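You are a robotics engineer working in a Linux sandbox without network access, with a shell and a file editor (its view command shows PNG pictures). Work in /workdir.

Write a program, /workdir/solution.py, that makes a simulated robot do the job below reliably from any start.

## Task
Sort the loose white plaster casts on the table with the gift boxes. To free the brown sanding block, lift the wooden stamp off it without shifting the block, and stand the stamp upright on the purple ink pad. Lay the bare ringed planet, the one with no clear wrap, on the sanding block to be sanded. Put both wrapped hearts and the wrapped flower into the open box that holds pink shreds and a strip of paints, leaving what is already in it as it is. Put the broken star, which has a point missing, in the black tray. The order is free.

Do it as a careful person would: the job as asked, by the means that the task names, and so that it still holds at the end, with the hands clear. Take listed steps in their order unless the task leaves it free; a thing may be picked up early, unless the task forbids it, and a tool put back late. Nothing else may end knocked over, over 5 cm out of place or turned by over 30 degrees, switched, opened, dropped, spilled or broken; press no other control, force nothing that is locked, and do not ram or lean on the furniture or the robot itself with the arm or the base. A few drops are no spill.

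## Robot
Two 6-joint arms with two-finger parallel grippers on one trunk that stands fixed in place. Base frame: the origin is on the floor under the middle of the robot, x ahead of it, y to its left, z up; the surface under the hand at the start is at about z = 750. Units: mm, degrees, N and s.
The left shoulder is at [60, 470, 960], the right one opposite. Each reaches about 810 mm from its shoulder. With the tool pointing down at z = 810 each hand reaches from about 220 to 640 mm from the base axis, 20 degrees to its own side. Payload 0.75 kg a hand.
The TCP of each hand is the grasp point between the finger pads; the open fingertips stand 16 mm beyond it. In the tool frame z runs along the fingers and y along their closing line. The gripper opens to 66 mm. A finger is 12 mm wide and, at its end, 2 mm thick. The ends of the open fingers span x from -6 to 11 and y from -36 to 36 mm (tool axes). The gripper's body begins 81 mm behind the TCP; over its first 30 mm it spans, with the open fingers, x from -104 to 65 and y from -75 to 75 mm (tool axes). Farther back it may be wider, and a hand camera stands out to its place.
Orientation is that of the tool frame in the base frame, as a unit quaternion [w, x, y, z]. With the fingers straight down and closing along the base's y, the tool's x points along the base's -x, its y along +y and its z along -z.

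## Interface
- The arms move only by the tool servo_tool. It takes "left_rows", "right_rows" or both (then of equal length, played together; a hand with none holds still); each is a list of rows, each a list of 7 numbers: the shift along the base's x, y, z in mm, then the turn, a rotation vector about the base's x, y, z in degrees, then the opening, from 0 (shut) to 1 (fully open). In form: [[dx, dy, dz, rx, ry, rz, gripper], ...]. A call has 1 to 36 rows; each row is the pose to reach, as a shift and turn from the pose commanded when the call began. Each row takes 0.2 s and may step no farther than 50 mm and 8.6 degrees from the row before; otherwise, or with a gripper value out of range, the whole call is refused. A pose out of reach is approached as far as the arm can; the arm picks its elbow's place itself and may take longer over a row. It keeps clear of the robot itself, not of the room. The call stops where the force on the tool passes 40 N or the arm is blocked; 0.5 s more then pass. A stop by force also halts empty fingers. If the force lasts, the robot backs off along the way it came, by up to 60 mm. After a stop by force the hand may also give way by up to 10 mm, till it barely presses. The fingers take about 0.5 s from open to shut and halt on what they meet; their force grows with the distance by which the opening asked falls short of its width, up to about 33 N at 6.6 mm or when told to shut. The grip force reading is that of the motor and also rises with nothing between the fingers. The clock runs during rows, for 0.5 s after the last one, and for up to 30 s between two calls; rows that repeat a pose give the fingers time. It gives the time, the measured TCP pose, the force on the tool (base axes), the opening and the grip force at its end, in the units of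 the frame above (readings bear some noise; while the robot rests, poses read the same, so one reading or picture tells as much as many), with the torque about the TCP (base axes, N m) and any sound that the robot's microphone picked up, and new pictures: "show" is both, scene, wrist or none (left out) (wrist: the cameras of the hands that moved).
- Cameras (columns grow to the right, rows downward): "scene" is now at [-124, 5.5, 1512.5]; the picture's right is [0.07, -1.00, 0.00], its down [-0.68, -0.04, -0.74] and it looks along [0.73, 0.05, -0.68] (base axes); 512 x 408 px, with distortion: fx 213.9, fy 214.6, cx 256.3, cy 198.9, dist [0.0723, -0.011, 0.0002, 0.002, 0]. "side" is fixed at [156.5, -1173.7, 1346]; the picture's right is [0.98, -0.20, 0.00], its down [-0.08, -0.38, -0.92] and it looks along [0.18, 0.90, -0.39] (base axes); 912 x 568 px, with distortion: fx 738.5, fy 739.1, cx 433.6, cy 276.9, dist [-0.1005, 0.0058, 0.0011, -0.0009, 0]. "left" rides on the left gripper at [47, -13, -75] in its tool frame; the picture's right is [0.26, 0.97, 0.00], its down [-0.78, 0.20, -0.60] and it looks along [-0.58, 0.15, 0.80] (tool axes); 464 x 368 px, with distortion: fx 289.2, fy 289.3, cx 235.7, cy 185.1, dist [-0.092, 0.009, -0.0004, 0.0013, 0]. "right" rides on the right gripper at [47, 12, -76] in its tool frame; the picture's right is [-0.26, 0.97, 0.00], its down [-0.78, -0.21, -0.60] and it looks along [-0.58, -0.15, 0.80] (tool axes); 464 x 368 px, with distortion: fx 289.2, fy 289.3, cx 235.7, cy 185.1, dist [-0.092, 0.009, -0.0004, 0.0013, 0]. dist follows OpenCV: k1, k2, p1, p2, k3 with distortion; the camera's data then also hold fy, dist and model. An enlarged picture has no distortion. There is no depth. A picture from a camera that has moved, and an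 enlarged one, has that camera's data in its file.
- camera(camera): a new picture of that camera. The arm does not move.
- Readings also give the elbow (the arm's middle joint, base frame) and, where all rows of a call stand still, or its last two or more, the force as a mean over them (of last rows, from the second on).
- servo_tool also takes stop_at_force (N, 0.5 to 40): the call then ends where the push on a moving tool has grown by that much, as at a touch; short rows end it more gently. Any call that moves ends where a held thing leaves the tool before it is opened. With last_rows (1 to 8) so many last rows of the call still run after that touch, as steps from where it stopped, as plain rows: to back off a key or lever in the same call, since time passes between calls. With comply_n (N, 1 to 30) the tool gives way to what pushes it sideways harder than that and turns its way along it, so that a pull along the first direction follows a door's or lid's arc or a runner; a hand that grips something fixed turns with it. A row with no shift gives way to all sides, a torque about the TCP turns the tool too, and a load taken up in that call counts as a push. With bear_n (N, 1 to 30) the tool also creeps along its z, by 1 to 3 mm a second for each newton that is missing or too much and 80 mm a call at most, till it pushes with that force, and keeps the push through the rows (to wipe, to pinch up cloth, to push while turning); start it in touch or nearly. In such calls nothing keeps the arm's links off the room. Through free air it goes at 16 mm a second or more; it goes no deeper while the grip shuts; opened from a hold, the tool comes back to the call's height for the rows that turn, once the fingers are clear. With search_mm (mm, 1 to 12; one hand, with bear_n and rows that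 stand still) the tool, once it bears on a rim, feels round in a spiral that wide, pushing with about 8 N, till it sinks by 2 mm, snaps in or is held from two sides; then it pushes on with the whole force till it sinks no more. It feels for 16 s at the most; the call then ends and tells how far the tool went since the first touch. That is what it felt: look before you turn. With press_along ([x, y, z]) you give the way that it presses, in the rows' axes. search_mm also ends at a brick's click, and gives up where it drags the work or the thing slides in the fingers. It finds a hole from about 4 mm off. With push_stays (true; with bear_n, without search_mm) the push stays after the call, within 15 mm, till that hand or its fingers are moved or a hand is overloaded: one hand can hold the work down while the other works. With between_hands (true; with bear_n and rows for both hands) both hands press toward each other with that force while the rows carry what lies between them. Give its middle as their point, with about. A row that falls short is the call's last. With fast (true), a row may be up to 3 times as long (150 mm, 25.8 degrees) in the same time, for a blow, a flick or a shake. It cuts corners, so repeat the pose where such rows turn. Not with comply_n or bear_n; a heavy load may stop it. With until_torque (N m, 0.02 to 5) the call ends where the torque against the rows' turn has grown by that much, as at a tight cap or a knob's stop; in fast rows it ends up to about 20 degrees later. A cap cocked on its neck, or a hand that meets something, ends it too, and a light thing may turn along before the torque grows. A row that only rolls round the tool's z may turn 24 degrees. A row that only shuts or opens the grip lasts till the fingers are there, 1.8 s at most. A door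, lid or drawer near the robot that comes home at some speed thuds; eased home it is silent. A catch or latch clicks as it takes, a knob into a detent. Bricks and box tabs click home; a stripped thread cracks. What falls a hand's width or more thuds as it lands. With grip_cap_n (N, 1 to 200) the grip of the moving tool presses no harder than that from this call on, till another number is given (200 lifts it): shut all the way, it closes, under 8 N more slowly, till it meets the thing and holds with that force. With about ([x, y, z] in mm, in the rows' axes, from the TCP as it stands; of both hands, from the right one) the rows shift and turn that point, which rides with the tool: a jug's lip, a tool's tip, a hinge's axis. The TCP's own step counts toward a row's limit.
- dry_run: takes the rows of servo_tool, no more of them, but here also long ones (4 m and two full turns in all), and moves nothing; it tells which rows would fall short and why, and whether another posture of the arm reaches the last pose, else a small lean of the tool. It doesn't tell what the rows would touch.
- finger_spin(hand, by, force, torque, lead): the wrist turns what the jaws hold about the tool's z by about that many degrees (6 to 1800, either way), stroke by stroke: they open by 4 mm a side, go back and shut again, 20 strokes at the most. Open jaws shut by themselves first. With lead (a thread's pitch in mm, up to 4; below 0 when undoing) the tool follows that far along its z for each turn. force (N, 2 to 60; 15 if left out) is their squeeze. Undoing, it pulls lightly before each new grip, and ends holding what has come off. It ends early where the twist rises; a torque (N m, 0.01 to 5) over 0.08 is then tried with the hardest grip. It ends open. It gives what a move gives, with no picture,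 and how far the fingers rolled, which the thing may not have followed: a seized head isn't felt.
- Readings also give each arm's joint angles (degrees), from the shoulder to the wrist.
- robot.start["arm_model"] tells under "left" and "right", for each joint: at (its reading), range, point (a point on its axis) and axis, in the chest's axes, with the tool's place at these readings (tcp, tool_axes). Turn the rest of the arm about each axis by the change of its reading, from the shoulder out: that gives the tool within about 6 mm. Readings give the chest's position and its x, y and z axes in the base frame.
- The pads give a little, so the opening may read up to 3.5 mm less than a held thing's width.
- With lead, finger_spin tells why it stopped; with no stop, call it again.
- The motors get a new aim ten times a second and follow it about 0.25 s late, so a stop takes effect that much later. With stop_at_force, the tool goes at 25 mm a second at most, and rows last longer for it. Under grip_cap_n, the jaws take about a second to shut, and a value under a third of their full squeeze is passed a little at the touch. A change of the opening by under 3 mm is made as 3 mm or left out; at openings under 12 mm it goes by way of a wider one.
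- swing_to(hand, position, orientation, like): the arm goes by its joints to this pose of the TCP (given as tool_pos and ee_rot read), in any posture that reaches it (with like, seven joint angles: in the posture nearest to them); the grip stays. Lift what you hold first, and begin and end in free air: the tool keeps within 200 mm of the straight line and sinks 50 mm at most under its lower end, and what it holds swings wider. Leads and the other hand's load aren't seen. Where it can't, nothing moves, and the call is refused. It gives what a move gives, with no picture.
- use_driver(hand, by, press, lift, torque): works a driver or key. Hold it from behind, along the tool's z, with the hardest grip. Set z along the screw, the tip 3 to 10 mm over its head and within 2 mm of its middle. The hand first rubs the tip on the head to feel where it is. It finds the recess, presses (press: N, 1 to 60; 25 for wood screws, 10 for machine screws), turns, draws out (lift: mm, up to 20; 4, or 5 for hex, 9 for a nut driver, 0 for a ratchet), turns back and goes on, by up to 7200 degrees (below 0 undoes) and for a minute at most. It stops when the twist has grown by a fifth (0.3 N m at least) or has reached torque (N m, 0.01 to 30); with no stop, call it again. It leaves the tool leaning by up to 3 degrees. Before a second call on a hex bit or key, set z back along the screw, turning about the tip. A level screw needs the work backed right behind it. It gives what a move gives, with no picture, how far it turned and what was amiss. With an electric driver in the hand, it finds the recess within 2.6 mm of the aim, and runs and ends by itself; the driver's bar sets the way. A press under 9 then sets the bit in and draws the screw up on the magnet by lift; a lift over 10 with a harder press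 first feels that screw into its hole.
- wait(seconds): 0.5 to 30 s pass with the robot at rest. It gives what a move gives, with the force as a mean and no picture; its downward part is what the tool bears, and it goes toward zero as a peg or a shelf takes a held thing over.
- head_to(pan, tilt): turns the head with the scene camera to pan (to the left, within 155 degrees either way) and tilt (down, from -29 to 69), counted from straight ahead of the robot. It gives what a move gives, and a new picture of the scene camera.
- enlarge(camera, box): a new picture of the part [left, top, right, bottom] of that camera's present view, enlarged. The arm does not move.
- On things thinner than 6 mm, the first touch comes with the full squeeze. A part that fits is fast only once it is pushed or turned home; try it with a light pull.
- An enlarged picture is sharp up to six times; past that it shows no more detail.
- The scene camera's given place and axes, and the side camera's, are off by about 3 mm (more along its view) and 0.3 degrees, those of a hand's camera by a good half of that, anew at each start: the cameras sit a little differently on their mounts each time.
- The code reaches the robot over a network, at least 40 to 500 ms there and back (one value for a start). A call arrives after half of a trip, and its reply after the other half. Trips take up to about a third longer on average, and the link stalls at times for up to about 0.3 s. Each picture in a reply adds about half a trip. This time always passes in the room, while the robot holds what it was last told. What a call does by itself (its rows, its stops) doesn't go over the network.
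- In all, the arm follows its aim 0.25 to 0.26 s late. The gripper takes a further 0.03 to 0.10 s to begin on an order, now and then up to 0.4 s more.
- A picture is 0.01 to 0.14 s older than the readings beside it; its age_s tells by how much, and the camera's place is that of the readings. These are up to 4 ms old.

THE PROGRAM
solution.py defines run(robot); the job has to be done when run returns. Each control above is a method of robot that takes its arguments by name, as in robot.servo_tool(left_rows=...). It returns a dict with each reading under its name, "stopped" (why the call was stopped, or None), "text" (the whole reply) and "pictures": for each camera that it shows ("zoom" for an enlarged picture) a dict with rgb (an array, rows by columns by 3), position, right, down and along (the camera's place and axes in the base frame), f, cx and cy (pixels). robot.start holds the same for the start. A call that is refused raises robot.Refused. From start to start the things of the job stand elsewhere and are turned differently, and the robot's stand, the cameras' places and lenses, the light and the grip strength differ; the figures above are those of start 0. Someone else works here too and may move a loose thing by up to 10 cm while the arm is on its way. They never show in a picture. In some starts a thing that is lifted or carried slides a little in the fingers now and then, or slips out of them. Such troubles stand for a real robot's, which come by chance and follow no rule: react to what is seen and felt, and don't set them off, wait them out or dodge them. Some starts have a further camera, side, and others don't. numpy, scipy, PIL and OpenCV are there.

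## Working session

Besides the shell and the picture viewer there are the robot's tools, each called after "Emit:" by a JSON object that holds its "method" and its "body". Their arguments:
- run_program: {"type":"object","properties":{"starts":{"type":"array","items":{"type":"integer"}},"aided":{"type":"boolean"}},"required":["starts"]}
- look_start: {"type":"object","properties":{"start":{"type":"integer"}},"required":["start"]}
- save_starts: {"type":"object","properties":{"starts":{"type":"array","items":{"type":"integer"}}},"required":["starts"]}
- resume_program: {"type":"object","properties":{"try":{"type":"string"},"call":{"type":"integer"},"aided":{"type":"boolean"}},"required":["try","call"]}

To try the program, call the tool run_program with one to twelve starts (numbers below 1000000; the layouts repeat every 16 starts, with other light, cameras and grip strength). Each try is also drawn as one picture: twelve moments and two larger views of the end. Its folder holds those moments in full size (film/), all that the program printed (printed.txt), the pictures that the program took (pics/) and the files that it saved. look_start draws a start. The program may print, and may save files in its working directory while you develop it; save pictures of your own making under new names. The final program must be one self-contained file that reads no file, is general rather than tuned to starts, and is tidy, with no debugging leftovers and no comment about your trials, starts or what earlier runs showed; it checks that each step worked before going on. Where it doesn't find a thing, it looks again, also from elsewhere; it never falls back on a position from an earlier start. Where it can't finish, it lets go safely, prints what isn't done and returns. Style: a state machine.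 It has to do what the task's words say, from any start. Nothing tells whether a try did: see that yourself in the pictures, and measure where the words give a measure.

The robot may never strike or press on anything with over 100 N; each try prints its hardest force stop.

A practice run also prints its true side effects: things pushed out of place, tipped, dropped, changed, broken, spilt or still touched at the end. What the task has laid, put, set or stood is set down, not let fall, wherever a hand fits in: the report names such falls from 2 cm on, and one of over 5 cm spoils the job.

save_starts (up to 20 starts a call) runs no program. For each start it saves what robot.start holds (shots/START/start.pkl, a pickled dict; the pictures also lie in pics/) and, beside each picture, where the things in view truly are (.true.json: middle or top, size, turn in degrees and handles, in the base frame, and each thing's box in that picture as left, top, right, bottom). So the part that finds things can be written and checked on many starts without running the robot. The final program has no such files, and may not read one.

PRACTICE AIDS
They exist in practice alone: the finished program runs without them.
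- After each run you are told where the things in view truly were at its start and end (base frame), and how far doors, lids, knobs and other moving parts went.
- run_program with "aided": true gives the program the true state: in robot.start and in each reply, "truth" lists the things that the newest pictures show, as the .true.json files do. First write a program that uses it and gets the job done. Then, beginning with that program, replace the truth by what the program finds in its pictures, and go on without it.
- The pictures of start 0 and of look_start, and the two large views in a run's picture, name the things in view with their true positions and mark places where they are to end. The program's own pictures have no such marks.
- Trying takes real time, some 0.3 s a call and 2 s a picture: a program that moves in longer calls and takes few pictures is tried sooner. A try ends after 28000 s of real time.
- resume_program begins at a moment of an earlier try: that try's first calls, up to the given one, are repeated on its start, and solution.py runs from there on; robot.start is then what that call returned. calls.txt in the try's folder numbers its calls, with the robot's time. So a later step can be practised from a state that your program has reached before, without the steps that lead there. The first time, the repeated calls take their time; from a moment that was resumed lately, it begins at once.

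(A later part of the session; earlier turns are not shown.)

```bash
cd /workdir; cat src/f_arm.py
```

```text
# --------------------------------------------------------------------------
# Learning where a hand truly is, from the table's pattern in its pictures
# --------------------------------------------------------------------------

PATCH = 11


def texture(chart):
    """The chart's fine pattern, freed of brightness and contrast."""
    seen = chart.seen.astype(np.float32)
    grey = np.log(chart.rgb.mean(axis=-1).clip(0) + 12)

    def mean(image, sigma):
        return blur(image * seen, sigma) / (blur(seen, sigma) + 1e-6)

    fine = mean(grey, 0.9) - mean(grey, 5)
    return np.float32(fine / np.sqrt(mean(fine * fine, 6) + 0.015 ** 2) * seen)


def sharp_peak(scores):
    """Where the scores peak, to a fraction of a step; None if the peak is low, at the border or a ridge."""
    a, b = np.unravel_index(scores.argmax(), scores.shape)
    if scores[a, b] < 0.6 or min(a, b) == 0 or max(a, b) == len(scores) - 1:
        return None
    near = scores[a - 1:a + 2, b - 1:b + 2]
    twist = (near[0, 0] + near[2, 2] - near[0, 2] - near[2, 0]) / 4
    bend = np.array([[np.diff(near[:, 1], 2)[0], twist], [twist, np.diff(near[1], 2)[0]]])
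    if np.linalg.eigvalsh(bend).max() > -0.015 / scores[a, b] ** 2:
        return None
    return [a, b] - np.linalg.solve(bend, [near[2, 1] - near[0, 1], near[1, 2] - near[1, 0]]) / 2


class Surface:
    """A level surface as the head camera saw it: the table, or the top of a thing with the given outline."""

    def __init__(self, view, solids, outline=None):
        if outline is None:
            self.chart = Chart.of(view, *WORK_AREA, TABLE_Z + 0.5)
        else:
            self.chart = Chart.of(view, outline.min(axis=0)[:2] - 60, outline.max(axis=0)[:2] + 60, outline[0, 2])
        z, shape = self.chart.corner[2], self.chart.seen.shape
        higher = [points for solid in solids for points in solid.outlines() if points[0, 2] > z + (outline is not None)]
        self.bare = cv2.erode(np.uint8(self.chart.seen & (silhouette(self.chart, higher, shape) == 0)), disc(6))
        if outline is not None:
            self.bare &= silhouette(self.chart, [outline], shape)
        self.texture = texture(self.chart)

    def matches(self, view, reach):
        """Points of the surface, each with the point that seems to lie there in the view, sought within a reach."""
        corner, size = self.chart.corner, np.array(self.bare.shape)
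        first = np.clip(view.pose.at[:2] - 260 - corner[:2], 0, size - 100).astype(int)
        last = np.minimum(first + 520, size)
        chart = Chart.of(view, corner[:2] + first, corner[:2] + last, corner[2])
        window = np.s_[first[0]:last[0], first[1]:last[1]]
        mine, known, wide = texture(chart), self.texture[window], PATCH + reach
        usable = cv2.erode(np.uint8(chart.seen), disc(PATCH + 3)) & self.bare[window]
        for i, j in np.argwhere(usable[wide:-wide:7, wide:-wide:7]) * 7 + wide:
            scores = cv2.matchTemplate(known[i - wide:i + wide + 1, j - wide:j + wide + 1],
                                       mine[i - PATCH:i + PATCH + 1, j - PATCH:j + PATCH + 1], cv2.TM_CCOEFF_NORMED)
            peak = sharp_peak(scores)
            if peak is not None:
                yield chart.corner + [*(peak - reach + [i, j]), 0], chart.corner + [i, j, 0]


class TableMap:
    """The surfaces by which a hand's camera tells where it is."""

    def __init__(self, view, scene):
        self.view = replace(view, rgb=blur(view.rgb, 3))
        solids = scene.solids() + [before_table(scene.one(BOX).pose, 26)]
        tops = [thing.outlines()[-1] for thing in scene.things if thing.kind in (BLOCK, PAD, SPONGE)]
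        self.surfaces = [Surface(view, solids, outline) for outline in [None] + tops]

    def matches(self, view, reach):
        """Points on the surfaces and the pixels at which the view shows them."""
        pairs = np.reshape([pair for surface in self.surfaces for pair in surface.matches(view, reach)], (-1, 2, 3))
        return pairs[:, 0], view.project(pairs[:, 1])

    def colours(self, points):
        return sample(self.view.rgb, self.view.project(points))


class Calibration:
    """A Kalman filter over an arm's joint offsets, the shift of its base and the seat of its camera."""
    START = np.array([2, 1.5, 2, 4, 3, 3, 6, 6, 3, 1.5, 1.5, 1.5, 0.2, 0.2, 0.2])
    DRIFT = np.array([0.1, 0.1, 0.1, 0.3, 0.3, 0.3, 0.4, 0.4, 0.4, 0, 0, 0, 0, 0, 0])

    def __init__(self, side):
        self.side = side
        self.state = np.zeros(15)
        self.spread = np.diag(self.START ** 2)
        self.gains = []     # for each picture learnt from, what scales its colours to those of the survey
        self.low = 0.0      # how much lower than the pictures say the fingertips were felt to be
        self.random = np.random.default_rng(0)

    def hand(self, joints):
        return forward(self.side, joints + self.state[:6]).shifted(self.state[6:9] - self.low * UP)

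    def joints(self, poses):
        """The joint readings at which the hand truly has these poses."""
        at, axes = np.array([pose.at for pose in poses]), np.array([pose.axes for pose in poses])
        return inverse(self.side, at - self.state[6:9] + self.low * UP, axes) - self.state[:6]

    def corrected(self, view, joints, state=None):
        state = self.state if state is None else state
        seat = forward(self.side, joints).inverse() @ view.pose
        return replace(view, pose=forward(self.side, joints + state[:6]).shifted(state[6:9]) @ seat.nudged(state[9:]))

    def learn(self, view, joints, table):
        """Updates the filter from a picture; nothing changes unless enough of the table agrees."""
        spread, state = self.spread + np.diag(self.DRIFT ** 2), self.state

        def change(slopes, misses, noise):
            slopes = slopes.reshape(-1, 15)
            posterior = np.linalg.inv(np.linalg.inv(spread) + slopes.T @ slopes / noise ** 2)
            return posterior @ slopes.T @ misses.ravel() / noise ** 2, posterior

        for reach in (18, 3) if self.gains else (42, 10, 3):
            guess = self.corrected(view, joints, state)
            points, pixels = table.matches(guess, reach)
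            if len(points) < 15:
                return False
            expected = guess.project(points)
            slopes = np.stack([(self.corrected(view, joints, state + step).project(points) - expected) / 0.01
                               for step in np.eye(15) * 0.01], axis=-1)
            misses = pixels - expected + slopes @ (state - self.state)
            agree, tolerance = np.zeros(len(points), bool), 1.6 + reach / 14
            for _ in range(400 if reach > 8 else 60):
                few = self.random.choice(len(points), 3, replace=False)
                step, _ = change(slopes[few], misses[few], 0.7)
                if step @ np.linalg.solve(spread, step) < 30:
                    agree = max(agree, np.linalg.norm(misses - slopes @ step, axis=1) < tolerance, key=np.sum)
            if agree.sum() < 15:
                return False
            step, posterior = change(slopes[agree], misses[agree], np.sqrt(agree.sum() / 15))
            state = self.state + step
        if agree.sum() < 20 or agree.mean() < 0.5:
            return False
        self.state, self.spread = state, posterior
        mine = sample(blur(np.nan_to_num(view.rgb), 4), pixels[agree])
        self.gains.append(np.median(np.nan_to_num(table.colours(points[agree])) / (mine + 0.5), axis=0))
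        self.last = len(points), agree.sum()  # DEBUG
        return True


# --------------------------------------------------------------------------
# Driving an arm
# --------------------------------------------------------------------------

FULL_OPENING = 66.0
GRIP_FORCE = 20.0
LEAST_WRIST_BEND = 9.0
STRETCHED_ELBOW = 55.0
JOINT_STEP = 7.0
MOST_ROWS = 36
FEEL_STEP = 2.0


def finger_points(gap):
    """Points on the edges of each finger, in the tool frame."""
    points = []
    for z in (17, 11, 4, -4, -13, -24, -37, -50, -62):
        back, front = (np.interp(z, [-55, -50, 17], ends) for ends in ([-19, -25, -3.5], [19, 29, 8.5]))
        thickness = min(2 + 0.42 * (17 - z), 28)
        points += itertools.product((back, (back + front) / 2, front), (gap / 2, gap / 2 + thickness), [z])
    return np.array([points, np.multiply(points, [1, -1, 1])])


def sag_and_play(side, joints):
    """How far gravity turns each joint from its command, and how far friction lets it trail."""
    elbow, wrist, tcp, _ = chain(side, np.asarray(joints)[..., None, :] + np.r_[np.eye(6), np.zeros((1, 6))])
    heights = (0.92 * elbow + 0.84 * wrist + tcp)[..., 2] / 1000
    sag = np.degrees(heights[..., :6] - heights[..., 6:]) * [0, 1.32, 0.86, 2.58, 0.36, 0]
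    return sag, [0.15, 0.4, 0.25, 0.19, 0.26, 0.21] + np.abs(sag) * [0, 0.51, 0.3, 0, 0, 0]


class Arm:
    """Moves one arm along joint paths, leading each joint by what friction and gravity hold it back."""

    def __init__(self, robot, side):
        self.robot, self.side = robot, side
        self.calibration = Calibration(side)
        self.opening = FULL_OPENING
        self.read(robot.start)
        self.guess_command(1.0)

    def read(self, reply):
        w, x, y, z = reply[self.side + "_ee_rot"]
        at = np.array(reply[self.side + "_tool_pos"], float)
        self.joints = inverse(self.side, at, Rotation.from_quat([x, y, z, w]).as_matrix())
        self.gap, self.force = reply[self.side + "_finger_gap"], np.array(reply[self.side + "_force"])

    def guess_command(self, share):
        """Takes the commanded pose, which no reading gives, to lie that share of the sag above the measured one."""
        self.command = forward(self.side, self.joints + share * sag_and_play(self.side, self.joints)[0])
        self.free_moves = 0

    @property
    def pose(self):
        return self.calibration.hand(self.joints)

    def joints_for(self, poses):
        """Joint readings for the poses; NaN where one is beyond reach or the wrist is too straight."""
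        joints = self.calibration.joints(poses)
        good = ((joints > JOINT_LOW + 3) & (joints < JOINT_HIGH - 3)).all(axis=1)
        good &= (joints[:, 4] > LEAST_WRIST_BEND) & (joints[:, 2] > 12)
        return np.where(good[:, None], joints, np.nan)

    def servo(self, commands, **options):
        """Commands the poses in turn, in steps that the robot takes, and rests at the last.

        With the elbow stretched, friction alone can read as a blow, so the arm goes on after such a stop.
        """
        poses, pardons = commands + commands[-1:], 2
        while poses:
            poses = [pose for a, b in zip([self.command] + poses, poses) for pose in a.line_to(b, 48, 8.2)]
            rows = [[*self.command.step_to(pose).tolist(), self.opening / FULL_OPENING] for pose in poses[:MOST_ROWS]]
            reply = self.robot.servo_tool(**{self.side + "_rows": rows}, **options)
            self.read(reply)
            stopped = reply["stopped"] or ("it fell short" if "short" in reply["text"] else None)
            if not stopped:
                self.command, poses = poses[len(rows) - 1], poses[len(rows):]
                continue
            self.guess_command(0.7)
            by_force = re.search(r"row (\d+).*the force", stopped)
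            if not (by_force and pardons and self.joints[2] < STRETCHED_ELBOW and abs(self.force[2]) < 15):
                raise Trouble(f"the {self.side} arm was stopped: {stopped}")
            poses, pardons = poses[int(by_force.group(1)) - 1:], pardons - 1

    def run(self, path, free=True):
        """Goes through the joint readings. A miss in free air corrects the idea of the commanded pose."""
        sags, plays = sag_and_play(self.side, [self.joints, *path])
        lead = np.nan_to_num(inverse(self.side, self.command.at, self.command.axes) - self.joints - sags[0])
        trail, before, aims = np.clip(lead / plays[0], -1, 1), self.joints, []
        for joints, sag, play in zip(path, sags[1:], plays[1:]):
            moves = np.abs(joints - before) > 0.04
            trail, before = np.where(moves, np.sign(joints - before), trail), np.where(moves, joints, before)
            aims.append(joints + sag + trail * play)
        self.servo([forward(self.side, aim) for aim in aims])
        if free:
            self.free_moves += 1
            gain = max(1 / self.free_moves, 0.3)
            self.command = forward(self.side, aims[-1] + gain * np.clip(self.joints - path[-1], -1.5, 1.5))

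    def feel_down(self, lowest):
        """Sinks in small steps till the hand bears on something; tells whether it did above that height."""
        idle = 15.0
        for _ in range(18):
            if self.force[2] > max(idle + 5, 11):
                debug_feel(self, lowest, "touch")  # DEBUG
                return True
            if self.pose.at[2] < lowest + FEEL_STEP / 2:
                break
            idle = min(idle, self.force[2])
            debug_feel(self, lowest)  # DEBUG
            self.servo([self.command.shifted(-FEEL_STEP * UP)])
        debug_feel(self, lowest, "none")  # DEBUG
        return False

    def ease_up(self, mm):
        """Takes the load off what the hand bears on, and rises by about so much."""
        goal = self.pose.shifted(mm * UP)
        self.run(self.line(goal), free=False)
        for _ in range(4):
            if self.pose.at[2] > goal.at[2] - 0.7:
                break
            self.servo([self.command.shifted(1.5 * UP)])

    def line(self, *poses, mm=8.0):
        """The joint path along straight lines through the poses, with a pause at each corner."""
        corners = [self.pose, *poses]
        stops = [pose for a, b in zip(corners, corners[1:]) for pose in [a, *a.line_to(b, mm)]]
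        path = [self.joints]
        for joints in self.calibration.joints(stops[1:]):
            step = np.abs(joints - path[-1]).max()
            if not step < 60:
                raise Trouble(f"the {self.side} arm can't follow a straight line there")
            path += list(np.linspace(path[-1], joints, int(step / JOINT_STEP) + 2)[1:])
        return np.array(path[1:])

    def set_fingers(self, opening):
        self.opening = float(np.clip(opening, 0, FULL_OPENING))
        try:
            self.servo([self.command], grip_cap_n=GRIP_FORCE)
        except Trouble:     # a stop halts the fingers, too
            self.servo([self.command], grip_cap_n=GRIP_FORCE)

    def look(self, table):
        """The hand camera's view without the fingers, after learning from it where the hand is."""
        view = View.of(self.robot.camera(camera=self.side)["pictures"][self.side])
        rgb = np.float32(view.rgb)
        for finger in finger_points(self.gap):
            pixels = view.project(forward(self.side, self.joints).to_base(finger))
            cv2.fillConvexPoly(rgb, cv2.convexHull(np.int32(pixels[pixels[:, 0] > -9999])), (np.nan,) * 3)
        self.calibration.learn(replace(view, rgb=rgb), self.joints, table)
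        gain = np.median(self.calibration.gains or [1.0], axis=0)
        return self.calibration.corrected(replace(view, rgb=rgb * gain), self.joints)
```

```bash
cd /workdir; cat src/g_plan.py
```

```text
# --------------------------------------------------------------------------
# Planning grasps and ways that keep the hand clear
# --------------------------------------------------------------------------

BASE = Pose.level(0, 0, 0, 0)
TABLE = Solid.upright(BASE, 700, 0, 520, 900, 0, 0, TABLE_Z)
ROBOT = [Solid.upright(BASE, 0, 0, 180, 700, 0, 0, 835)] + [
    Solid.upright(BASE, *shoulder[:2], 70, 70, 70, 0, 1020) for shoulder in SHOULDERS.values()]
HAND_BLOCKS = [((-17, -77, -98), (32, 77, -70)), ((45, -25, -88), (68, 25, -62)), ((-105, -23, -143), (-60, 23, -103)),
               ((-60, -25, -140), (25, 25, -120)), ((-30, -25, -215), (30, 25, -140))]
LIFTS = np.array([(0, 0, 0), (0, 0, 50), (-40, 0, 50), (0, 0, 110), (-45, 0, 110), (-20, 0, 180), (-70, 0, 180)])
LEANS = range(-40, 41, 4)
SPONGE_DENT = 4.0   # how much lower the fingertips go on the sponge
RELEASE = 6.0       # the least by which the fingers open to let go
PUSH = 32.0         # the length of a push
ROOMY = 9.0         # the clearance from which on a pose costs nothing
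AWKWARD = 45.0      # the cost from which on it may pay to make room first


def hover(share=1.0):
    """The hand's pose, relative to a grasp, at this share of the way from which its camera sees the thing."""
    return Pose(np.array([8.0, 0.0, -70.0]) * share, np.eye(3))


def hand_points(gap):
    """Points on the fingers and the edges of the hand's parts, in the tool frame, each with a slack."""
    points = list(finger_points(gap).reshape(-1, 3))
    for low, high in HAND_BLOCKS:
        grid = np.array(list(itertools.product(*(np.linspace(a, b, (b - a) // 14 + 2) for a, b in zip(low, high)))))
        points += list(grid[((grid == low) | (grid == high)).sum(axis=1) >= 2])
    return np.c_[points, np.clip(0.04 * (17 - np.array(points)[:, 2]), 0, 4)]


def body_points(kind):
    """Points round a thing, in its own frame."""
    rims = [solid.outlines() for solid in Thing(kind, BASE).solids()]
    return np.concatenate([outline for rim in rims for outline in (rim[0], rim[len(rim) // 2])])


def clearances(poses, points, solids):
    """For each hand pose, how far the points stay from the solids, less their slack."""
    at, axes = np.array([pose.at for pose in poses]), np.array([pose.axes for pose in poses])
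    placed = points[:, :3] @ np.swapaxes(axes, 1, 2) + at[:, None]
    slack, least = points[:, 3], np.full(len(poses), 60.0)
    for solid in solids:
        near = solid.distance(at - 100 * axes[..., 2]) < 190
        if near.any():
            least[near] = np.minimum(least[near], (solid.distance(placed[near]) - slack).min(axis=1))
    return least


def sunk(solids, z):
    """The solids, with those that reach no higher than a floor at z moved out of the fingertips' way."""
    return [replace(solid, pose=solid.pose.shifted(-14 * UP)) if solid.pose.at[2] + solid.half[2] < z + 2 else solid
            for solid in solids]


def joint_path(side, corners, mm):
    """Joint readings along straight lines in joint space, in steps that move the hand little."""
    path = []
    for start, end in zip(corners, corners[1:]):
        _, _, at, axes = chain(side, np.linspace(start, end, 21))
        length = np.linalg.norm(np.diff(at, axis=0), axis=1).max() * 20
        turn = np.linalg.norm(to_vector(axes[1:] @ np.swapaxes(axes[:-1], 1, 2)), axis=1).max() * 20
        steps = max(length / mm, turn / 5.5, np.abs(end - start).max() / JOINT_STEP)
        path += list(np.linspace(start, end, int(steps) + 2)[1:])


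def route_or_none(arm, goal, scene, margin=18.0):
    """A joint path through free air to a pose: straight, or by ways that rise and draw back at the ends."""
    solids, points = scene.solids() + ROBOT + [TABLE], hand_points(arm.opening)
    end, best = arm.joints_for([goal])[0], (-np.inf, None)
    needed = min(margin, clearances([arm.pose, goal], points, solids).min() - 1.5)
    for first, last in sorted(itertools.product(LIFTS, LIFTS), key=lambda pair: np.abs(pair).sum()):
        between = arm.joints_for([arm.pose.shifted(first), goal.shifted(last)])
        corners = [arm.joints, *between[[first.any(), last.any()]], end]
        if np.isfinite(corners).all():
            hands = [arm.calibration.hand(joints) for joints in joint_path(arm.side, corners, 15)]
            room = clearances(hands, points, solids).min()
            best = max(best, (room, corners), key=lambda option: option[0])
            if room >= needed:
                break
    return joint_path(arm.side, best[1], 34) if best[0] >= min(needed, 4) else None


def route(arm, goal, scene):
    path = route_or_none(arm, goal, scene)
    if path is None:
        raise Trouble(f"no free way for the {arm.side} arm")
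    return path


@dataclass(frozen=True)
class Goal:
    """A pose in which a thing may be set down, and how much it is disliked."""
    pose: Pose
    cost: float = 0.0
    slot: float = None


@dataclass(frozen=True)
class Move:
    """One arm takes one thing and sets it down elsewhere."""
    arm: Arm
    thing: Thing
    grip: Grip
    hold: Pose          # of the hand, in the thing's frame
    cost: float
    room: float
    goal: Goal = None
    target: Thing = None
    way: list = None    # poses of the thing between lifting and lowering; None for a push

    @property
    def grasp(self):
        return self.thing.pose @ self.hold


def discomfort(joints):
    """A cost for postures near a straight wrist or a stretched elbow; infinite beyond reach."""
    cost = 0.012 * np.maximum(35 - joints[:, 4], 0) ** 2 + 0.15 * np.maximum(40 - joints[:, 2], 0)
    return np.nan_to_num(cost, nan=np.inf)


def tightness(room):
    return np.maximum(ROOMY - room, 0) + np.maximum(4 - room, 0) * 2


def best_apart(costs, gap):
    """The indices of a row of costs, best first, without those within the gap of a better one."""
    kept = []
    for index in np.argsort(costs):
        if all(abs(index - other) > gap for other in kept):
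            kept.append(index)
    return kept


def grasps(arms, thing, grips, scene):
    """The ways to take the thing, best first."""
    solids, moves = sunk(scene.solids(without=thing) + ROBOT, thing.pose.at[2]), []
    options = list(itertools.product((0, 180), LEANS))
    for grip in grips:
        holds = [grip.hand(*option).shifted(-SPONGE_DENT * scene.is_soft(thing.pose.at) * UP) for option in options]
        stages = [[thing.pose @ hold @ hover(share) for hold in holds] for share in (0, 0.3, 0.6, 1)]
        rooms = np.min([clearances(poses, hand_points(grip.opening), solids) for poses in stages], axis=0)
        for arm in arms:
            start, above = arm.joints_for(stages[0]), arm.joints_for(stages[-1])
            distance = abs(thing.pose.at[1] - SHOULDERS[arm.side][1])
            costs = (np.maximum(discomfort(start), discomfort(above)) + tightness(rooms) + grip.cost
                     + [0.004 * lean ** 2 for _, lean in options] + 0.004 * distance)
            smooth = np.abs(start - above).max(axis=1) < 70
            costs = np.where(smooth & (rooms > -1), costs, np.inf)
            moves += [Move(arm, thing, grip, holds[index], costs[index], rooms[index])
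                      for index in best_apart(costs, 2) if np.isfinite(costs[index])]
    return sorted(moves, key=lambda move: move.cost)


def loaded_points(move, opening, slack=0.0):
    body = move.hold.to_local(body_points(move.thing.kind))
    return np.r_[hand_points(opening), np.c_[body, np.full(len(body), slack)]]


def carry_ways(start, goal):
    """Level ways for a thing, lowest and straightest first: (cost, its poses from lifted to above the goal)."""
    ways = []
    for rise, back, turns_first in itertools.product((16, 24, 34, 48, 70, 100), (0, 12, 24, 40), (False, True)):
        level = max(start.at[2], goal.at[2]) + rise
        corners = (start, 0), (start, back), (goal, back), (goal, 0)
        way = [pose.shifted([-x, 0, level - pose.at[2]]) for pose, x in corners]
        if turns_first:
            way[1] = Pose(way[1].at, goal.axes)
        ways.append((0.12 * rise + 0.16 * back + 0.3 * turns_first, way))
    return sorted(ways, key=lambda option: option[0])


def carry_way(move, start, goal, scene):
    """The best way on which the hand and the held thing stay clear: (cost, poses of the thing)."""
    solids, points = scene.solids(without=move.thing) + ROBOT + [TABLE], loaded_points(move, move.grip.width)
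    floor = max(start.at[2], goal.at[2])
    at_ends = clearances([start @ move.hold, goal @ move.hold], points, sunk(solids, floor)).min()
    best = (np.inf, None)
    for cost, way in carry_ways(start, goal):
        if cost > best[0]:
            break
        hands = [pose @ move.hold for a, b in zip(way, way[1:]) for pose in [a, *a.line_to(b, 12, 6)]]
        joints = move.arm.joints_for([pose @ move.hold for pose in start.line_to(way[0])] + hands
                                     + [pose @ move.hold for pose in way[-1].line_to(goal)])
        if np.abs(np.diff(joints, axis=0)).max() < 35:
            room = clearances(hands, points, solids).min()
            if room > min(at_ends - 2, 1):
                best = min(best, (cost + tightness(room) + discomfort(joints).max(), way), key=lambda option: option[0])
    return best


def with_goal(move, goals, scene):
    """The move with the best of the goals that it can reach, or None."""
    start = move.thing.pose
    solids = sunk(scene.solids(without=move.thing) + ROBOT, min(goal.pose.at[2] for goal in goals))
    joints = move.arm.joints_for([goal.pose @ move.hold for goal in goals])
    swings = np.abs(joints - move.arm.joints_for([move.grasp])).max(axis=1)
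    turns = np.abs([wrap(goal.pose.yaw - start.yaw) for goal in goals])
    costs = discomfort(joints) + 0.01 * swings + 0.015 * turns + [goal.cost for goal in goals]
    goals, costs = [goal for goal, swing in zip(goals, swings) if swing < 170], costs[swings < 170]
    if not goals:
        return None
    points = loaded_points(move, move.grip.width + RELEASE, slack=-6.0)
    rooms = np.min([clearances([goal.pose.shifted(UP * rise) @ move.hold for goal in goals], points, solids)
                    for rise in (0, 12)], axis=0)
    costs += tightness(rooms)
    for index in [index for index in np.argsort(costs) if rooms[index] > -2][:3]:
        cost, way = carry_way(move, start, goals[index].pose, scene)
        if way:
            return replace(move, cost=move.cost + costs[index] + cost, goal=goals[index], way=way)
    return None


def goals_at(target, thing, free_slots):
    """Where the thing may be set down on or in its target."""
    yaws = thing.pose.yaw + np.arange(-150, 151, 10)
    if target.kind is BOX:
        slots = [slot for slot in free_slots if slot] or free_slots
        side = target.pose.to_local(thing.pose.at)[1]
        return [Goal(Pose.level(*target.pose.to_base([x, slot + y, BOX_FILL]), yaw),
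                     0.1 * abs(x + 15) + 0.3 * abs(y) + 0.02 * abs(slot - side), slot)
                for slot in slots for x in (-15, -10) for y in (-3, 0, 3) for yaw in yaws]
    z = TABLE_Z + (TRAY_FLOOR if target.kind is TRAY else target.kind.height)
    half, goals = np.abs(target.kind.slices[0][:, :2]).max(axis=0), []
    for yaw in yaws:
        pose = Pose.level(*target.pose.at[:2], z, yaw)
        reach = np.abs(target.pose.to_local(pose.to_base(body_points(thing.kind)))[:, :2]).max(axis=0)
        goals.append(Goal(pose, (0.2 if thing.kind is PLANET else 0.7) * np.maximum(reach + 8 - half, 0).max()))
    return goals


def can_approach(move, scene):
    return route_or_none(move.arm, move.grasp @ hover(), scene) is not None


def plan_move(arms, thing, goals, scene):
    """The best way to bring the thing to one of the goals, or None."""
    moves, best = grasps(arms, thing, thing.kind.grips, scene), None
    for count, move in enumerate(moves[:40]):
        if best and (move.cost > min(moves[0].cost + 10, best.cost) or count > 14):
            break
        whole = with_goal(move, goals, scene)
        if whole and (best is None or whole.cost < best.cost) and can_approach(whole, scene):
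            best = whole
    return best


def ease_at(arms, thing, pose, scene):
    """The cost of the best grasp if the thing lay in that pose."""
    moved = replace(thing, pose=pose)
    moves = grasps(arms, moved, thing.kind.grips, scene.replaced(thing, moved))
    return moves[0].cost if moves else np.inf


def straddles(kind):
    """Forks that take a thing between the fingers just behind its middle, in each direction in which it fits."""
    outline, forks = np.concatenate(kind.slices), []
    for across in range(0, 360, 15):
        axes = turn_about(2, across)
        low, high = np.percentile(outline @ axes[:, 0], (0, 100))
        if high - low < FULL_OPENING - 3:
            forks.append(Grip(tuple(axes @ [(low + high) / 2, 10, 5]), across, high - low - 8, FULL_OPENING,
                              cost=AWKWARD + max(high - low - 56, 0)))
    return forks


def plan_push(arms, thing, scene):
    """A short push with the parted fingers that draws a thing out of a tight place, or None."""
    if scene.support(thing.pose.at):
        return None
    solids, pushes = sunk(scene.solids(without=thing) + ROBOT, TABLE_Z), {}
    for move in grasps(arms, thing, thing.kind.forks + straddles(thing.kind), scene):
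        end = thing.pose.shifted(-PUSH * unit(thing.pose.axes @ [*move.grip.at[:2], 0]))
        key = tuple(end.at.round())
        if key in pushes or not is_on_table(end.at, scene.one(BOX).pose, 27):
            continue
        hands = [pose @ move.hold for pose in thing.pose.line_to(end, 6)]
        rooms = clearances(hands, loaded_points(move, move.grip.width), solids)
        is_free = rooms.min() > -1 and rooms[-1] > 4
        if is_free and np.isfinite(move.arm.joints_for(hands)).all() and can_approach(move, scene):
            pushes[key] = replace(move, goal=Goal(end, min(ease_at(arms, thing, end, scene), 2 * AWKWARD)))
    return min(pushes.values(), key=lambda move: move.cost + 2 * move.goal.cost, default=None)


def plan_shift(arms, thing, scene):
    """A short carry to a spot on the table from which the thing is easier to take, or None."""
    x, y, _ = scene.one(BOX).pose.at
    solids, goals = scene.solids(without=thing), []
    for by, turn in itertools.product((-90, -45, 0, 45, 90), (-60, -30, 0, 30, 60)):
        pose = Pose.level(x + 15, np.clip(thing.pose.at[1] + by, y - 680, y + 300), TABLE_Z, thing.pose.yaw + turn)
        if min(solid.distance(pose.at + 10 * UP) for solid in solids) > 55:
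            goals.append(Goal(pose, 2 * ease_at(arms, thing, pose, scene) + 0.02 * abs(by)))
    goals = [goal for goal in goals if goal.cost < 30]
    return plan_move(arms, thing, goals, scene) if goals else None


def plan_errand(arms, thing, target, scene, free_slots, may_prepare):
    """The next move toward the target, or None: the whole way if that is easy, else perhaps one that makes room."""
    direct = plan_move(arms, thing, goals_at(target, thing, free_slots), scene)
    moves = [replace(direct, target=target)] if direct else []
    if may_prepare and not (direct and direct.room >= 3 and direct.cost < AWKWARD):
        prepared = filter(None, (plan_push(arms, thing, scene), plan_shift(arms, thing, scene)))
        moves += [replace(move, cost=move.cost + 12) for move in prepared]
    return min(moves, key=lambda move: move.cost, default=None)


def release_opening(move, scene):
    """The widest opening for which there is room at the goal."""
    solids = sunk(scene.solids(without=move.thing), move.goal.pose.at[2])
    return max(np.linspace(move.grip.width + RELEASE, move.grip.opening, 4),
               key=lambda gap: (min(clearances([move.goal.pose @ move.hold], hand_points(gap), solids)[0], 5), gap))
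```

```bash
cd /workdir; cat src/h_job.py; cat src/z_debug.py
```

```text
# --------------------------------------------------------------------------
# The job
# --------------------------------------------------------------------------

ERRANDS = ((STAMP, PAD), (STAR, TRAY), (PLANET, BLOCK), (FLOWER, BOX), (HEART, BOX))
WANTED = {HEART: 2, FLOWER: 1, STAR: 1, PLANET: 1, STAMP: 1, BLOCK: 1, PAD: 1, TRAY: 1}
PARKED = {side: Pose(np.array([290.0, y, 1080.0]), hand_axes(0)) for side, y in (("left", 520.0), ("right", -520.0))}
# Where each hand looks to learn its errors: x and y from the box, z, yaw and lean.
LOOKOUTS = {"left": ((4, 240, 940, 0, -5), (-21, 240, 900, -50, 10), (-12, 240, 890, 70, 5),
                     (-20, 90, 950, 100, 0), (-20, 50, 960, -90, 10)),
            "right": ((4, -520, 940, 0, -5), (-21, -520, 900, 50, 10), (-12, -520, 890, -70, 5),
                      (-15, -220, 950, -80, 0), (-15, -160, 930, -90, -15))}
SEARCH_STOPS = {"left": (330, 190), "right": (-660, -520, -380, -240)}      # y from the box
MOST_TROUBLES = 14
MOST_SEARCHES = 6
MOST_PREPARATIONS = 5
HEAD_PANS = (0, 12, -12, 0)


def is_placed(thing, target):
    return target.kind is not BOX and thing.pose.at[2] > TABLE_Z and target.covers(thing.pose.at, 16)


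def is_near(thing, other, mm, degrees):
    return (thing.kind is other.kind and np.linalg.norm(thing.pose.at - other.pose.at) < mm
            and abs(wrap(thing.pose.yaw - other.pose.yaw, thing.kind.period)) < degrees)


class Job:
    """A state machine: each state is a method that returns the next one."""

    def __init__(self, robot):
        self.robot = robot
        self.arms = [Arm(robot, side) for side in SHOULDERS]
        self.scene = self.table = self.move = None
        self.held_gap = None    # the fingers' gap round the thing in the hand
        self.sighted = []       # things that only a hand's camera has shown
        self.doubted = []       # things that a hand's camera failed to confirm
        self.phantoms = []      # doubted things in whose place the fingers found nothing
        self.delivered = None   # the kind that last left the hand for the box, and its slot unless it slipped out
        self.boxed = {}         # what has been put into each slot of the box
        self.prepared = []      # the kinds that were moved only to make room
        self.troubles = self.searches = 0

    def run(self):
        state = self.begin
        while state:
            debug_state(state)  # DEBUG
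            try:
                state = state()
            except (Trouble, self.robot.Refused, ValueError, LookupError, cv2.error) as trouble:
                debug_trouble(trouble)  # DEBUG
                print(f"Trouble in '{state.__name__}': {trouble}")
                self.troubles += 1
                state = self.recover if self.troubles < MOST_TROUBLES + 4 else self.finish

    # ---- What is known ----

    def wanted(self):
        """How many things of each kind there should be outside the box."""
        return {kind: count - list(self.boxed.values()).count(kind) for kind, count in WANTED.items()}

    def missing(self):
        return [kind for kind, count in self.wanted().items() if len(self.scene.all(kind)) < count]

    def read(self, view):
        return read_scene(Chart.of(view, *WORK_AREA, TABLE_Z + 10), self.scene, self.wanted(), self.phantoms)

    def adopt(self, things):
        """Adds those things to the scene that are missing from it; returns them."""
        adopted = []
        for thing in things:
            if thing.kind in self.missing() and not self.scene.has_one_like(thing):
                self.scene.add(thing)
                adopted.append(thing)
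        return adopted

    def errands(self):
        """The things that aren't where they belong, each with its target; the highest first."""
        targets = ((kind, self.scene.one(target)) for kind, target in ERRANDS)
        return sorted(((thing, target) for kind, target in targets if target for thing in self.scene.all(kind)
                       if not is_placed(thing, target)), key=lambda errand: -errand[0].pose.at[2])

    def free_slots(self):
        return [slot for slot in BOX_SLOTS if slot not in self.boxed]

    def count_delivery(self, before):
        """Counts the delivered cast as boxed if it no longer shows outside and a slot has become whiter."""
        (kind, aimed_at), self.delivered = self.delivered, None
        gains = {slot: self.scene.whiteness[slot] - before.whiteness[slot] + 0.12 * (slot == aimed_at)
                 for slot in self.free_slots()}
        note("  gains", {k: round(float(v), 2) for k, v in gains.items()})  # DEBUG
        if kind in self.missing() and max(gains.values()) > 0.15:
            self.boxed[max(gains, key=gains.get)] = kind

    def is_doubted(self, thing):
        return any(is_near(thing, other, 4, 10) for other in self.doubted)

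    def holds(self):
        return self.held_gap is not None and self.move.arm.gap > 0.6 * self.held_gap

    def confirm(self, thing, hidden_by):
        """The thing as the moving hand's camera finds it. If it seems moved, the head must look again first."""
        view, z = self.move.arm.look(self.table), thing.kind.slices[len(thing.kind.slices) // 2][0, 2]
        chart = Chart.of(view, thing.pose.at[:2] - 130, thing.pose.at[:2] + 130, thing.pose.at[2] + z)
        finder = Finder(chart, least_shown=0.7 if thing.kind.grips else 0.25)
        finder.hide(hidden_by)
        found = finder.refit_box(thing) if thing.kind is BOX else finder.fit(thing, 14, 16)
        debug_look(self, finder, thing, found)  # DEBUG
        if not (found.score >= SEEN and is_near(found, thing, 13, 12) or self.is_doubted(thing)):
            self.doubted.append(thing)
            raise Trouble(f"the {thing.kind.name} isn't where it was")
        return found if found.score >= SEEN else thing

    def look_from(self, arm, ahead, across, z, yaw, lean):
        """The hand camera's view from a pose given by its x and y from the box; None if the way isn't free."""
        x, y, _ = self.scene.one(BOX).pose.at
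        pose = Pose(np.array([max(x + ahead, 280), y + across, z]), hand_axes(yaw, lean))
        path = route_or_none(arm, pose, self.scene)
        if path is None:
            return None
        arm.run(path)
        return arm.look(self.table)

    def park(self, arm):
        if np.linalg.norm(arm.pose.at - PARKED[arm.side].at) > 40:
            arm.run(route(arm, PARKED[arm.side], self.scene))

    # ---- States: getting to know the table ----

    def begin(self):
        for arm in self.arms:
            x, y, _ = 0.15 * SHOULDERS[arm.side] + 0.85 * arm.pose.at
            above = Pose(np.array([x, y, PARKED[arm.side].at[2]]), hand_axes(0))
            corners = arm.joints_for([above, PARKED[arm.side]])
            arm.run(joint_path(arm.side, [arm.joints, *corners[np.isfinite(corners[:, 0])]], 28))
        self.robot.head_to(pan=HEAD_PANS[self.troubles], tilt=HEAD_TILT)
        return self.survey

    def survey(self):
        areas, before = [WORK_AREA], self.scene
        if before:
            middle = before.one(BOX).pose.at[:2]
            areas.insert(0, (middle + [-70, -790], middle + [260, 440]))
        for area in areas:
            view = survey(self.robot, *area)
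            scene = self.read(view)
            debug_blind(scene)  # DEBUG
            if scene is None:
                raise Trouble("the open box isn't in sight")
            self.scene, self.table = scene, TableMap(view, scene)
            debug_scene(self, view)  # DEBUG
            if self.delivered:
                self.count_delivery(before)
            if not self.missing():
                break
        return self.search if any(arm.calibration.gains for arm in self.arms) else self.calibrate

    def calibrate(self):
        for arm in self.arms:
            for lookout in LOOKOUTS[arm.side]:
                self.look_from(arm, *lookout)
                debug_cal(arm, lookout[1])  # DEBUG
            self.park(arm)
        return self.search

    def search(self):
        """Looks along the table with the hands' cameras for anything that the head camera doesn't show."""
        self.sighted = self.adopt(self.sighted)
        if self.missing() and self.searches < MOST_SEARCHES:
            self.searches += 1
            for arm in self.arms:
                for across in SEARCH_STOPS[arm.side]:
                    view = self.missing() and self.look_from(arm, -20, across, 990, 0, -10)
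                    if view:
                        self.sighted += self.adopt(self.read(view).things)
                        debug_search(self, view)  # DEBUG
                self.park(arm)
        return self.choose

    def choose(self):
        if self.troubles >= MOST_TROUBLES:
            return self.finish
        stamp = self.scene.one(STAMP)
        for thing, target in self.errands():
            if target.kind is BLOCK and (stamp is None or target.covers(stamp.pose.at)):
                continue
            may_prepare = thing.kind in CASTS and self.prepared.count(thing.kind) < MOST_PREPARATIONS
            self.move = plan_errand(self.arms, thing, target, self.scene, self.free_slots(), may_prepare)
            if self.move:
                self.prepared += [] if self.move.target else [thing.kind]
                debug_move(self)  # DEBUG
                return self.approach
        return self.finish

    # ---- States: moving one thing ----

    def approach(self):
        arm = self.move.arm
        self.sighted = [thing for thing in self.sighted if thing is not self.move.thing]
        arm.set_fingers(self.move.grip.opening)
        arm.run(route(arm, self.move.grasp @ hover(), self.scene))
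        return self.aim

    def aim(self):
        thing = self.move.thing
        found = self.confirm(thing, self.scene.screens(thing.pose.at[2]))
        if not self.move.way:   # a fork stays square to the neighbour
            found = replace(found, pose=Pose(found.pose.at, thing.pose.axes))
        self.scene, self.move = self.scene.replaced(thing, found), replace(self.move, thing=found)
        return self.descend if self.move.way else self.push

    def descend(self):
        """A cast is held only near its foot, so the fingertips go down to what it lies on."""
        move, arm = self.move, self.move.arm
        feels = move.thing.kind in CASTS and not self.scene.is_soft(move.thing.pose.at)
        arm.run(arm.line(move.grasp @ hover(0.4)))
        arm.run(arm.line(move.grasp.shifted(3.5 * feels * UP), mm=5), free=False)
        touched = feels and arm.feel_down(move.grasp.at[2] - 9)
        debug_at(arm, move.grasp, "down")  # DEBUG
        short = (arm.pose.at - move.grasp.at)[2]
        if short > 7:
            raise Trouble(f"the fingers didn't get down round the {move.thing.kind.name}")
        if touched:
            arm.calibration.low += short
            arm.ease_up(0.8)
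        return self.grip

    def push(self):
        """Lowers the parted fingers straight down between the thing and its neighbour, and draws it away."""
        move, arm = self.move, self.move.arm
        arm.run(arm.line(move.grasp.shifted(38 * UP)))
        arm.run(arm.line(move.grasp.shifted(3 * UP), mm=4), free=False)
        debug_at(arm, move.grasp, "fork")  # DEBUG
        if (arm.pose.at - move.grasp.at)[2] > 9:
            raise Trouble(f"the fingers didn't get down behind the {move.thing.kind.name}")
        end = move.goal.pose.shifted(3 * UP) @ move.hold
        arm.run(arm.line(arm.pose.shifted(7 * unit(end.at - arm.pose.at))), free=False)
        arm.set_fingers(move.grip.width)
        arm.run(arm.line(end, mm=4), free=False)
        debug_at(arm, move.goal.pose @ move.hold, "pushed")  # DEBUG
        return self.release

    def grip(self):
        move, arm = self.move, self.move.arm
        arm.set_fingers(0)
        debug_at(arm, move.grasp, "shut")  # DEBUG
        if arm.gap < 3 and self.is_doubted(move.thing):
            self.phantoms.append(move.thing)
        if not 0.75 * move.grip.width < arm.gap < move.grip.width + 6:
            raise Trouble(f"the fingers missed the {move.thing.kind.name}")
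        self.held_gap = arm.gap
        return self.carry

    def carry(self):
        move, arm = self.move, self.move.arm
        now = arm.pose @ move.hold.inverse()
        lifted = now.shifted(UP * (move.way[0].at[2] - now.at[2]))
        arm.run(arm.line(*[pose @ move.hold for pose in [lifted, *move.way[1:]]], mm=12), free=False)
        debug_at(arm, move.way[-1] @ move.hold, "carried")  # DEBUG
        if not self.holds():
            raise Trouble(f"the {move.thing.kind.name} has slipped")
        return self.check_target if move.target else self.set_down

    def check_target(self):
        move = self.move
        found = self.confirm(move.target, [replace(move.thing, pose=move.arm.pose @ move.hold.inverse())])
        shift = (found.pose.at - move.target.pose.at) * ramp(found.score, 0.5, 0.75)
        self.move = replace(move, goal=replace(move.goal, pose=move.goal.pose.shifted(shift)))
        return self.set_down

    def set_down(self):
        move, arm = self.move, self.move.arm
        end = move.goal.pose @ move.hold
        arm.run(arm.line(end.shifted(UP * (arm.pose.at - end.at)[2]), end.shifted(7 * UP), mm=4), free=False)
        arm.feel_down(end.at[2] - 10)
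        debug_at(arm, end, "set", "wrist")  # DEBUG
        if move.target and (arm.pose.at - end.at)[2] > 14:
            raise Trouble(f"the {move.thing.kind.name} doesn't get down to its place")
        if not self.holds():
            raise Trouble(f"the {move.thing.kind.name} has slipped")
        arm.ease_up(2.0 if move.thing.kind in CASTS else 0.0)   # or the parting fingertips would drag the support along
        debug_at(arm, end, "eased")  # DEBUG
        return self.release

    def release(self):
        move, arm = self.move, self.move.arm
        arm.set_fingers(release_opening(move, self.scene))
        self.held_gap = None
        if move.goal.slot is not None:
            self.delivered = move.thing.kind, move.goal.slot
        self.scene = self.scene.replaced(move.thing, replace(move.thing, pose=move.goal.pose))
        return self.withdraw

    def withdraw(self):
        arm, self.move = self.move.arm, None
        if arm.pose.at[2] < TABLE_Z + 150:
            raised = arm.pose.shifted(14 * UP)
            arm.run(arm.line(raised, raised @ Pose(np.array([0.0, 0.0, -36.0]), np.eye(3))))
        return self.clear

    def clear(self):
        for arm in self.arms:
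            self.park(arm)
        return self.survey

    # ---- States: when something has gone wrong, and the end ----

    def recover(self):
        """Ends the move under way without letting anything fall."""
        move = self.move
        if self.scene is None:
            return self.begin if self.troubles < len(HEAD_PANS) else self.finish
        if move is None:
            return self.clear
        now = move.arm.pose @ move.hold.inverse()
        if self.holds():
            if move.target is None:
                return self.let_go
            way = carry_way(move, now, move.thing.pose, self.scene)[1] or move.way[::-1]
            self.move = replace(move, target=None, goal=Goal(move.thing.pose), way=way)
            return self.carry
        if self.held_gap and move.goal.slot is not None and self.scene.one(BOX).covers(now.at, -40):
            self.delivered = move.thing.kind, None
        elif move.arm.opening < move.grip.opening:
            move.arm.set_fingers(move.grip.opening)
        self.held_gap = None
        return self.withdraw

    def let_go(self):
        """Lowers the held thing where it is, until it rests."""
        move, arm = self.move, self.move.arm
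        now = arm.pose @ move.hold.inverse()
        self.move = replace(move, goal=Goal(now.shifted(UP * (self.scene.floor(now.at) - now.at[2]))))
        with contextlib.suppress(Trouble):
            arm.run(arm.line(self.move.goal.pose.shifted(3 * UP) @ move.hold, mm=3), free=False)
        return self.release

    def finish(self):
        if self.scene is None:
            undone = ["the open box wasn't found, so nothing was moved"]
        else:
            undone = [f"a {kind.name} wasn't found" for kind in self.missing()]
            undone += [f"the {thing.kind.name} isn't at the {target.kind.name}" for thing, target in self.errands()]
        print(f"Not done: {'; '.join(undone)}." if undone else "Done.")


def run(robot):
    robot = Logged(robot)  # DEBUG
    Job(robot).run()
np.set_printoptions(precision=1, suppress=True, linewidth=200)
COUNT = itertools.count()
CALLS = [0, 0.0]


def note(*words):
    with open("debug.txt", "a") as file:
        print(*words, file=file)


def debug_state(state):
    if state.__name__ in ("choose", "recover", "finish"):
        note("[%s call %d t %.0f]" % (state.__name__, *CALLS))


def debug_trouble(trouble):
    import traceback
    note("TROUBLE", trouble, "call", CALLS[0], "" if isinstance(trouble, Trouble) else traceback.format_exc())


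def debug_draw(chart, things, name, scale=1):
    image = np.ascontiguousarray(np.clip(chart.rgb, 0, 255).astype(np.uint8)[..., ::-1])
    image = cv2.resize(image, None, fx=scale, fy=scale, interpolation=cv2.INTER_CUBIC)
    for thing in things:
        mask = silhouette(chart, thing.outlines(), image.shape[:2], -0.5 + 0.5 / scale, scale)
        cv2.drawContours(image, cv2.findContours(mask, cv2.RETR_EXTERNAL, cv2.CHAIN_APPROX_NONE)[0], -1, (0, 255, 0), 1)
    cv2.imwrite(f"d{next(COUNT):02d}_{name}.jpg", image[::-1, ::-1])


def debug_scene(job, view):
    import pickle
    note("scene:", "; ".join("%s %.0f %.0f %.0f y%.0f s%.2f" % (t.kind.name.split()[-1], *t.pose.at, t.pose.yaw, t.score) for t in job.scene.things))
    if view is not None:
        pickle.dump((view.rgb.astype(np.float16), view.pose.at, view.pose.axes, view.focal, view.centre), open(f"survey{next(COUNT):02d}.pkl", "wb"))
        debug_draw(Chart.of(view, *WORK_AREA, TABLE_Z + 10), job.scene.things, "scene")


TEST = ""


def debug_blind(scene):
    if scene and "blind" in TEST:
        scene.things = [t for t in scene.things if t.kind not in (STAR, FLOWER, STAMP)]


def debug_search(job, view):
    seen = job.read(view)
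    note("  searched:", "; ".join("%s %.0f %.0f %.0f y%.0f s%.2f" % (t.kind.name.split()[-1], *t.pose.at, t.pose.yaw, t.score) for t in seen.things[1:]), "| missing", [k.name for k in job.missing()])
    debug_draw(Chart.of(view, *WORK_AREA, TABLE_Z + 10), seen.things, "search")


def debug_cal(arm, across):
    note("  cal", arm.side, across, len(arm.calibration.gains), getattr(arm.calibration, "last", None), arm.calibration.state[:9])


FELT = []


def debug_feel(arm, lowest, end=None):
    FELT.append("%.1f/%.0f" % (arm.pose.at[2] - lowest, arm.force[2]))
    if end:
        note("  feel", *FELT, end)
        FELT.clear()


def debug_move(job):
    m = job.move
    g = m.grasp; z = g.axes[:, 2]; yaw = np.degrees(np.arctan2(-g.axes[0, 1], g.axes[1, 1])); q = m.arm.joints_for([g])[0]
    lean = np.degrees(np.arcsin(z @ [np.cos(np.radians(yaw)), np.sin(np.radians(yaw)), 0]))
    w = 'PUSH' if not m.way else 'up%d bk%d' % (m.way[0].at[2] - max(m.goal.pose.at[2], m.thing.pose.at[2]), m.way[0].at[0] - m.way[1].at[0])
    note('MOVE %s%s: %s y%d l%d q5=%d room%.0f turn%d %s slot %s cost%.0f to %s' % ("" if m.target else "PRE ", m.thing.kind.name, m.arm.side, round(yaw), round(lean), q[4], m.room, round(wrap(m.goal.pose.yaw - m.thing.pose.yaw)), w, m.goal.slot, m.cost, m.goal.pose.at))


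def debug_look(job, finder, thing, found):
    arm = job.move.arm
    note("  look", thing.kind.name, "shift", (found.pose.at - thing.pose.at)[:2], "turn %.0f score %.2f" % (wrap(found.pose.yaw - thing.pose.yaw), found.score), "pics", len(arm.calibration.gains), "call", CALLS[0])
    debug_draw(finder.chart, [found], "look", 2)


def debug_at(arm, pose, what, show=None):
    note("  %s miss" % what, pose.step_to(arm.pose), "gap %.1f f %.0f" % (arm.gap, arm.force[2]))
    if show:
        arm.robot.camera(camera=arm.side)


class Logged:
    def __init__(self, robot):
        self.robot, self.start, self.Refused = robot, robot.start, robot.Refused

    def __getattr__(self, name):
        def call(**options):
            import pickle
            reply = getattr(self.robot, name)(**options)
            CALLS[:] = CALLS[0] + 1, reply.get("time_s", CALLS[1])
            if reply.get("stopped") or "short" in reply["text"] or "sound" in reply["text"] or "heard" in reply["text"]:
                note("  !! call", CALLS[0], " | ".join(line for line in reply["text"].split("\n") if not line.startswith(("left_", "right_", "chest", "head")))[:300], reply.get("stopped"))
            with open("log.pkl", "ab") as file:
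                pickle.dump((CALLS[0], name, options, {k: v for k, v in reply.items() if k != "pictures"}), file)
            return reply
        return call


if "fork" in TEST:
    plain_errand, FORKED = plan_errand, set()

    def plan_errand(arms, thing, target, scene, free_slots, may_prepare):
        if thing.kind in (HEART, FLOWER, STAR) and thing.kind not in FORKED:
            move = plan_push(arms, thing, scene)
            if move:
                FORKED.add(thing.kind)
                return move
        return plain_errand(arms, thing, target, scene, free_slots, may_prepare)
```

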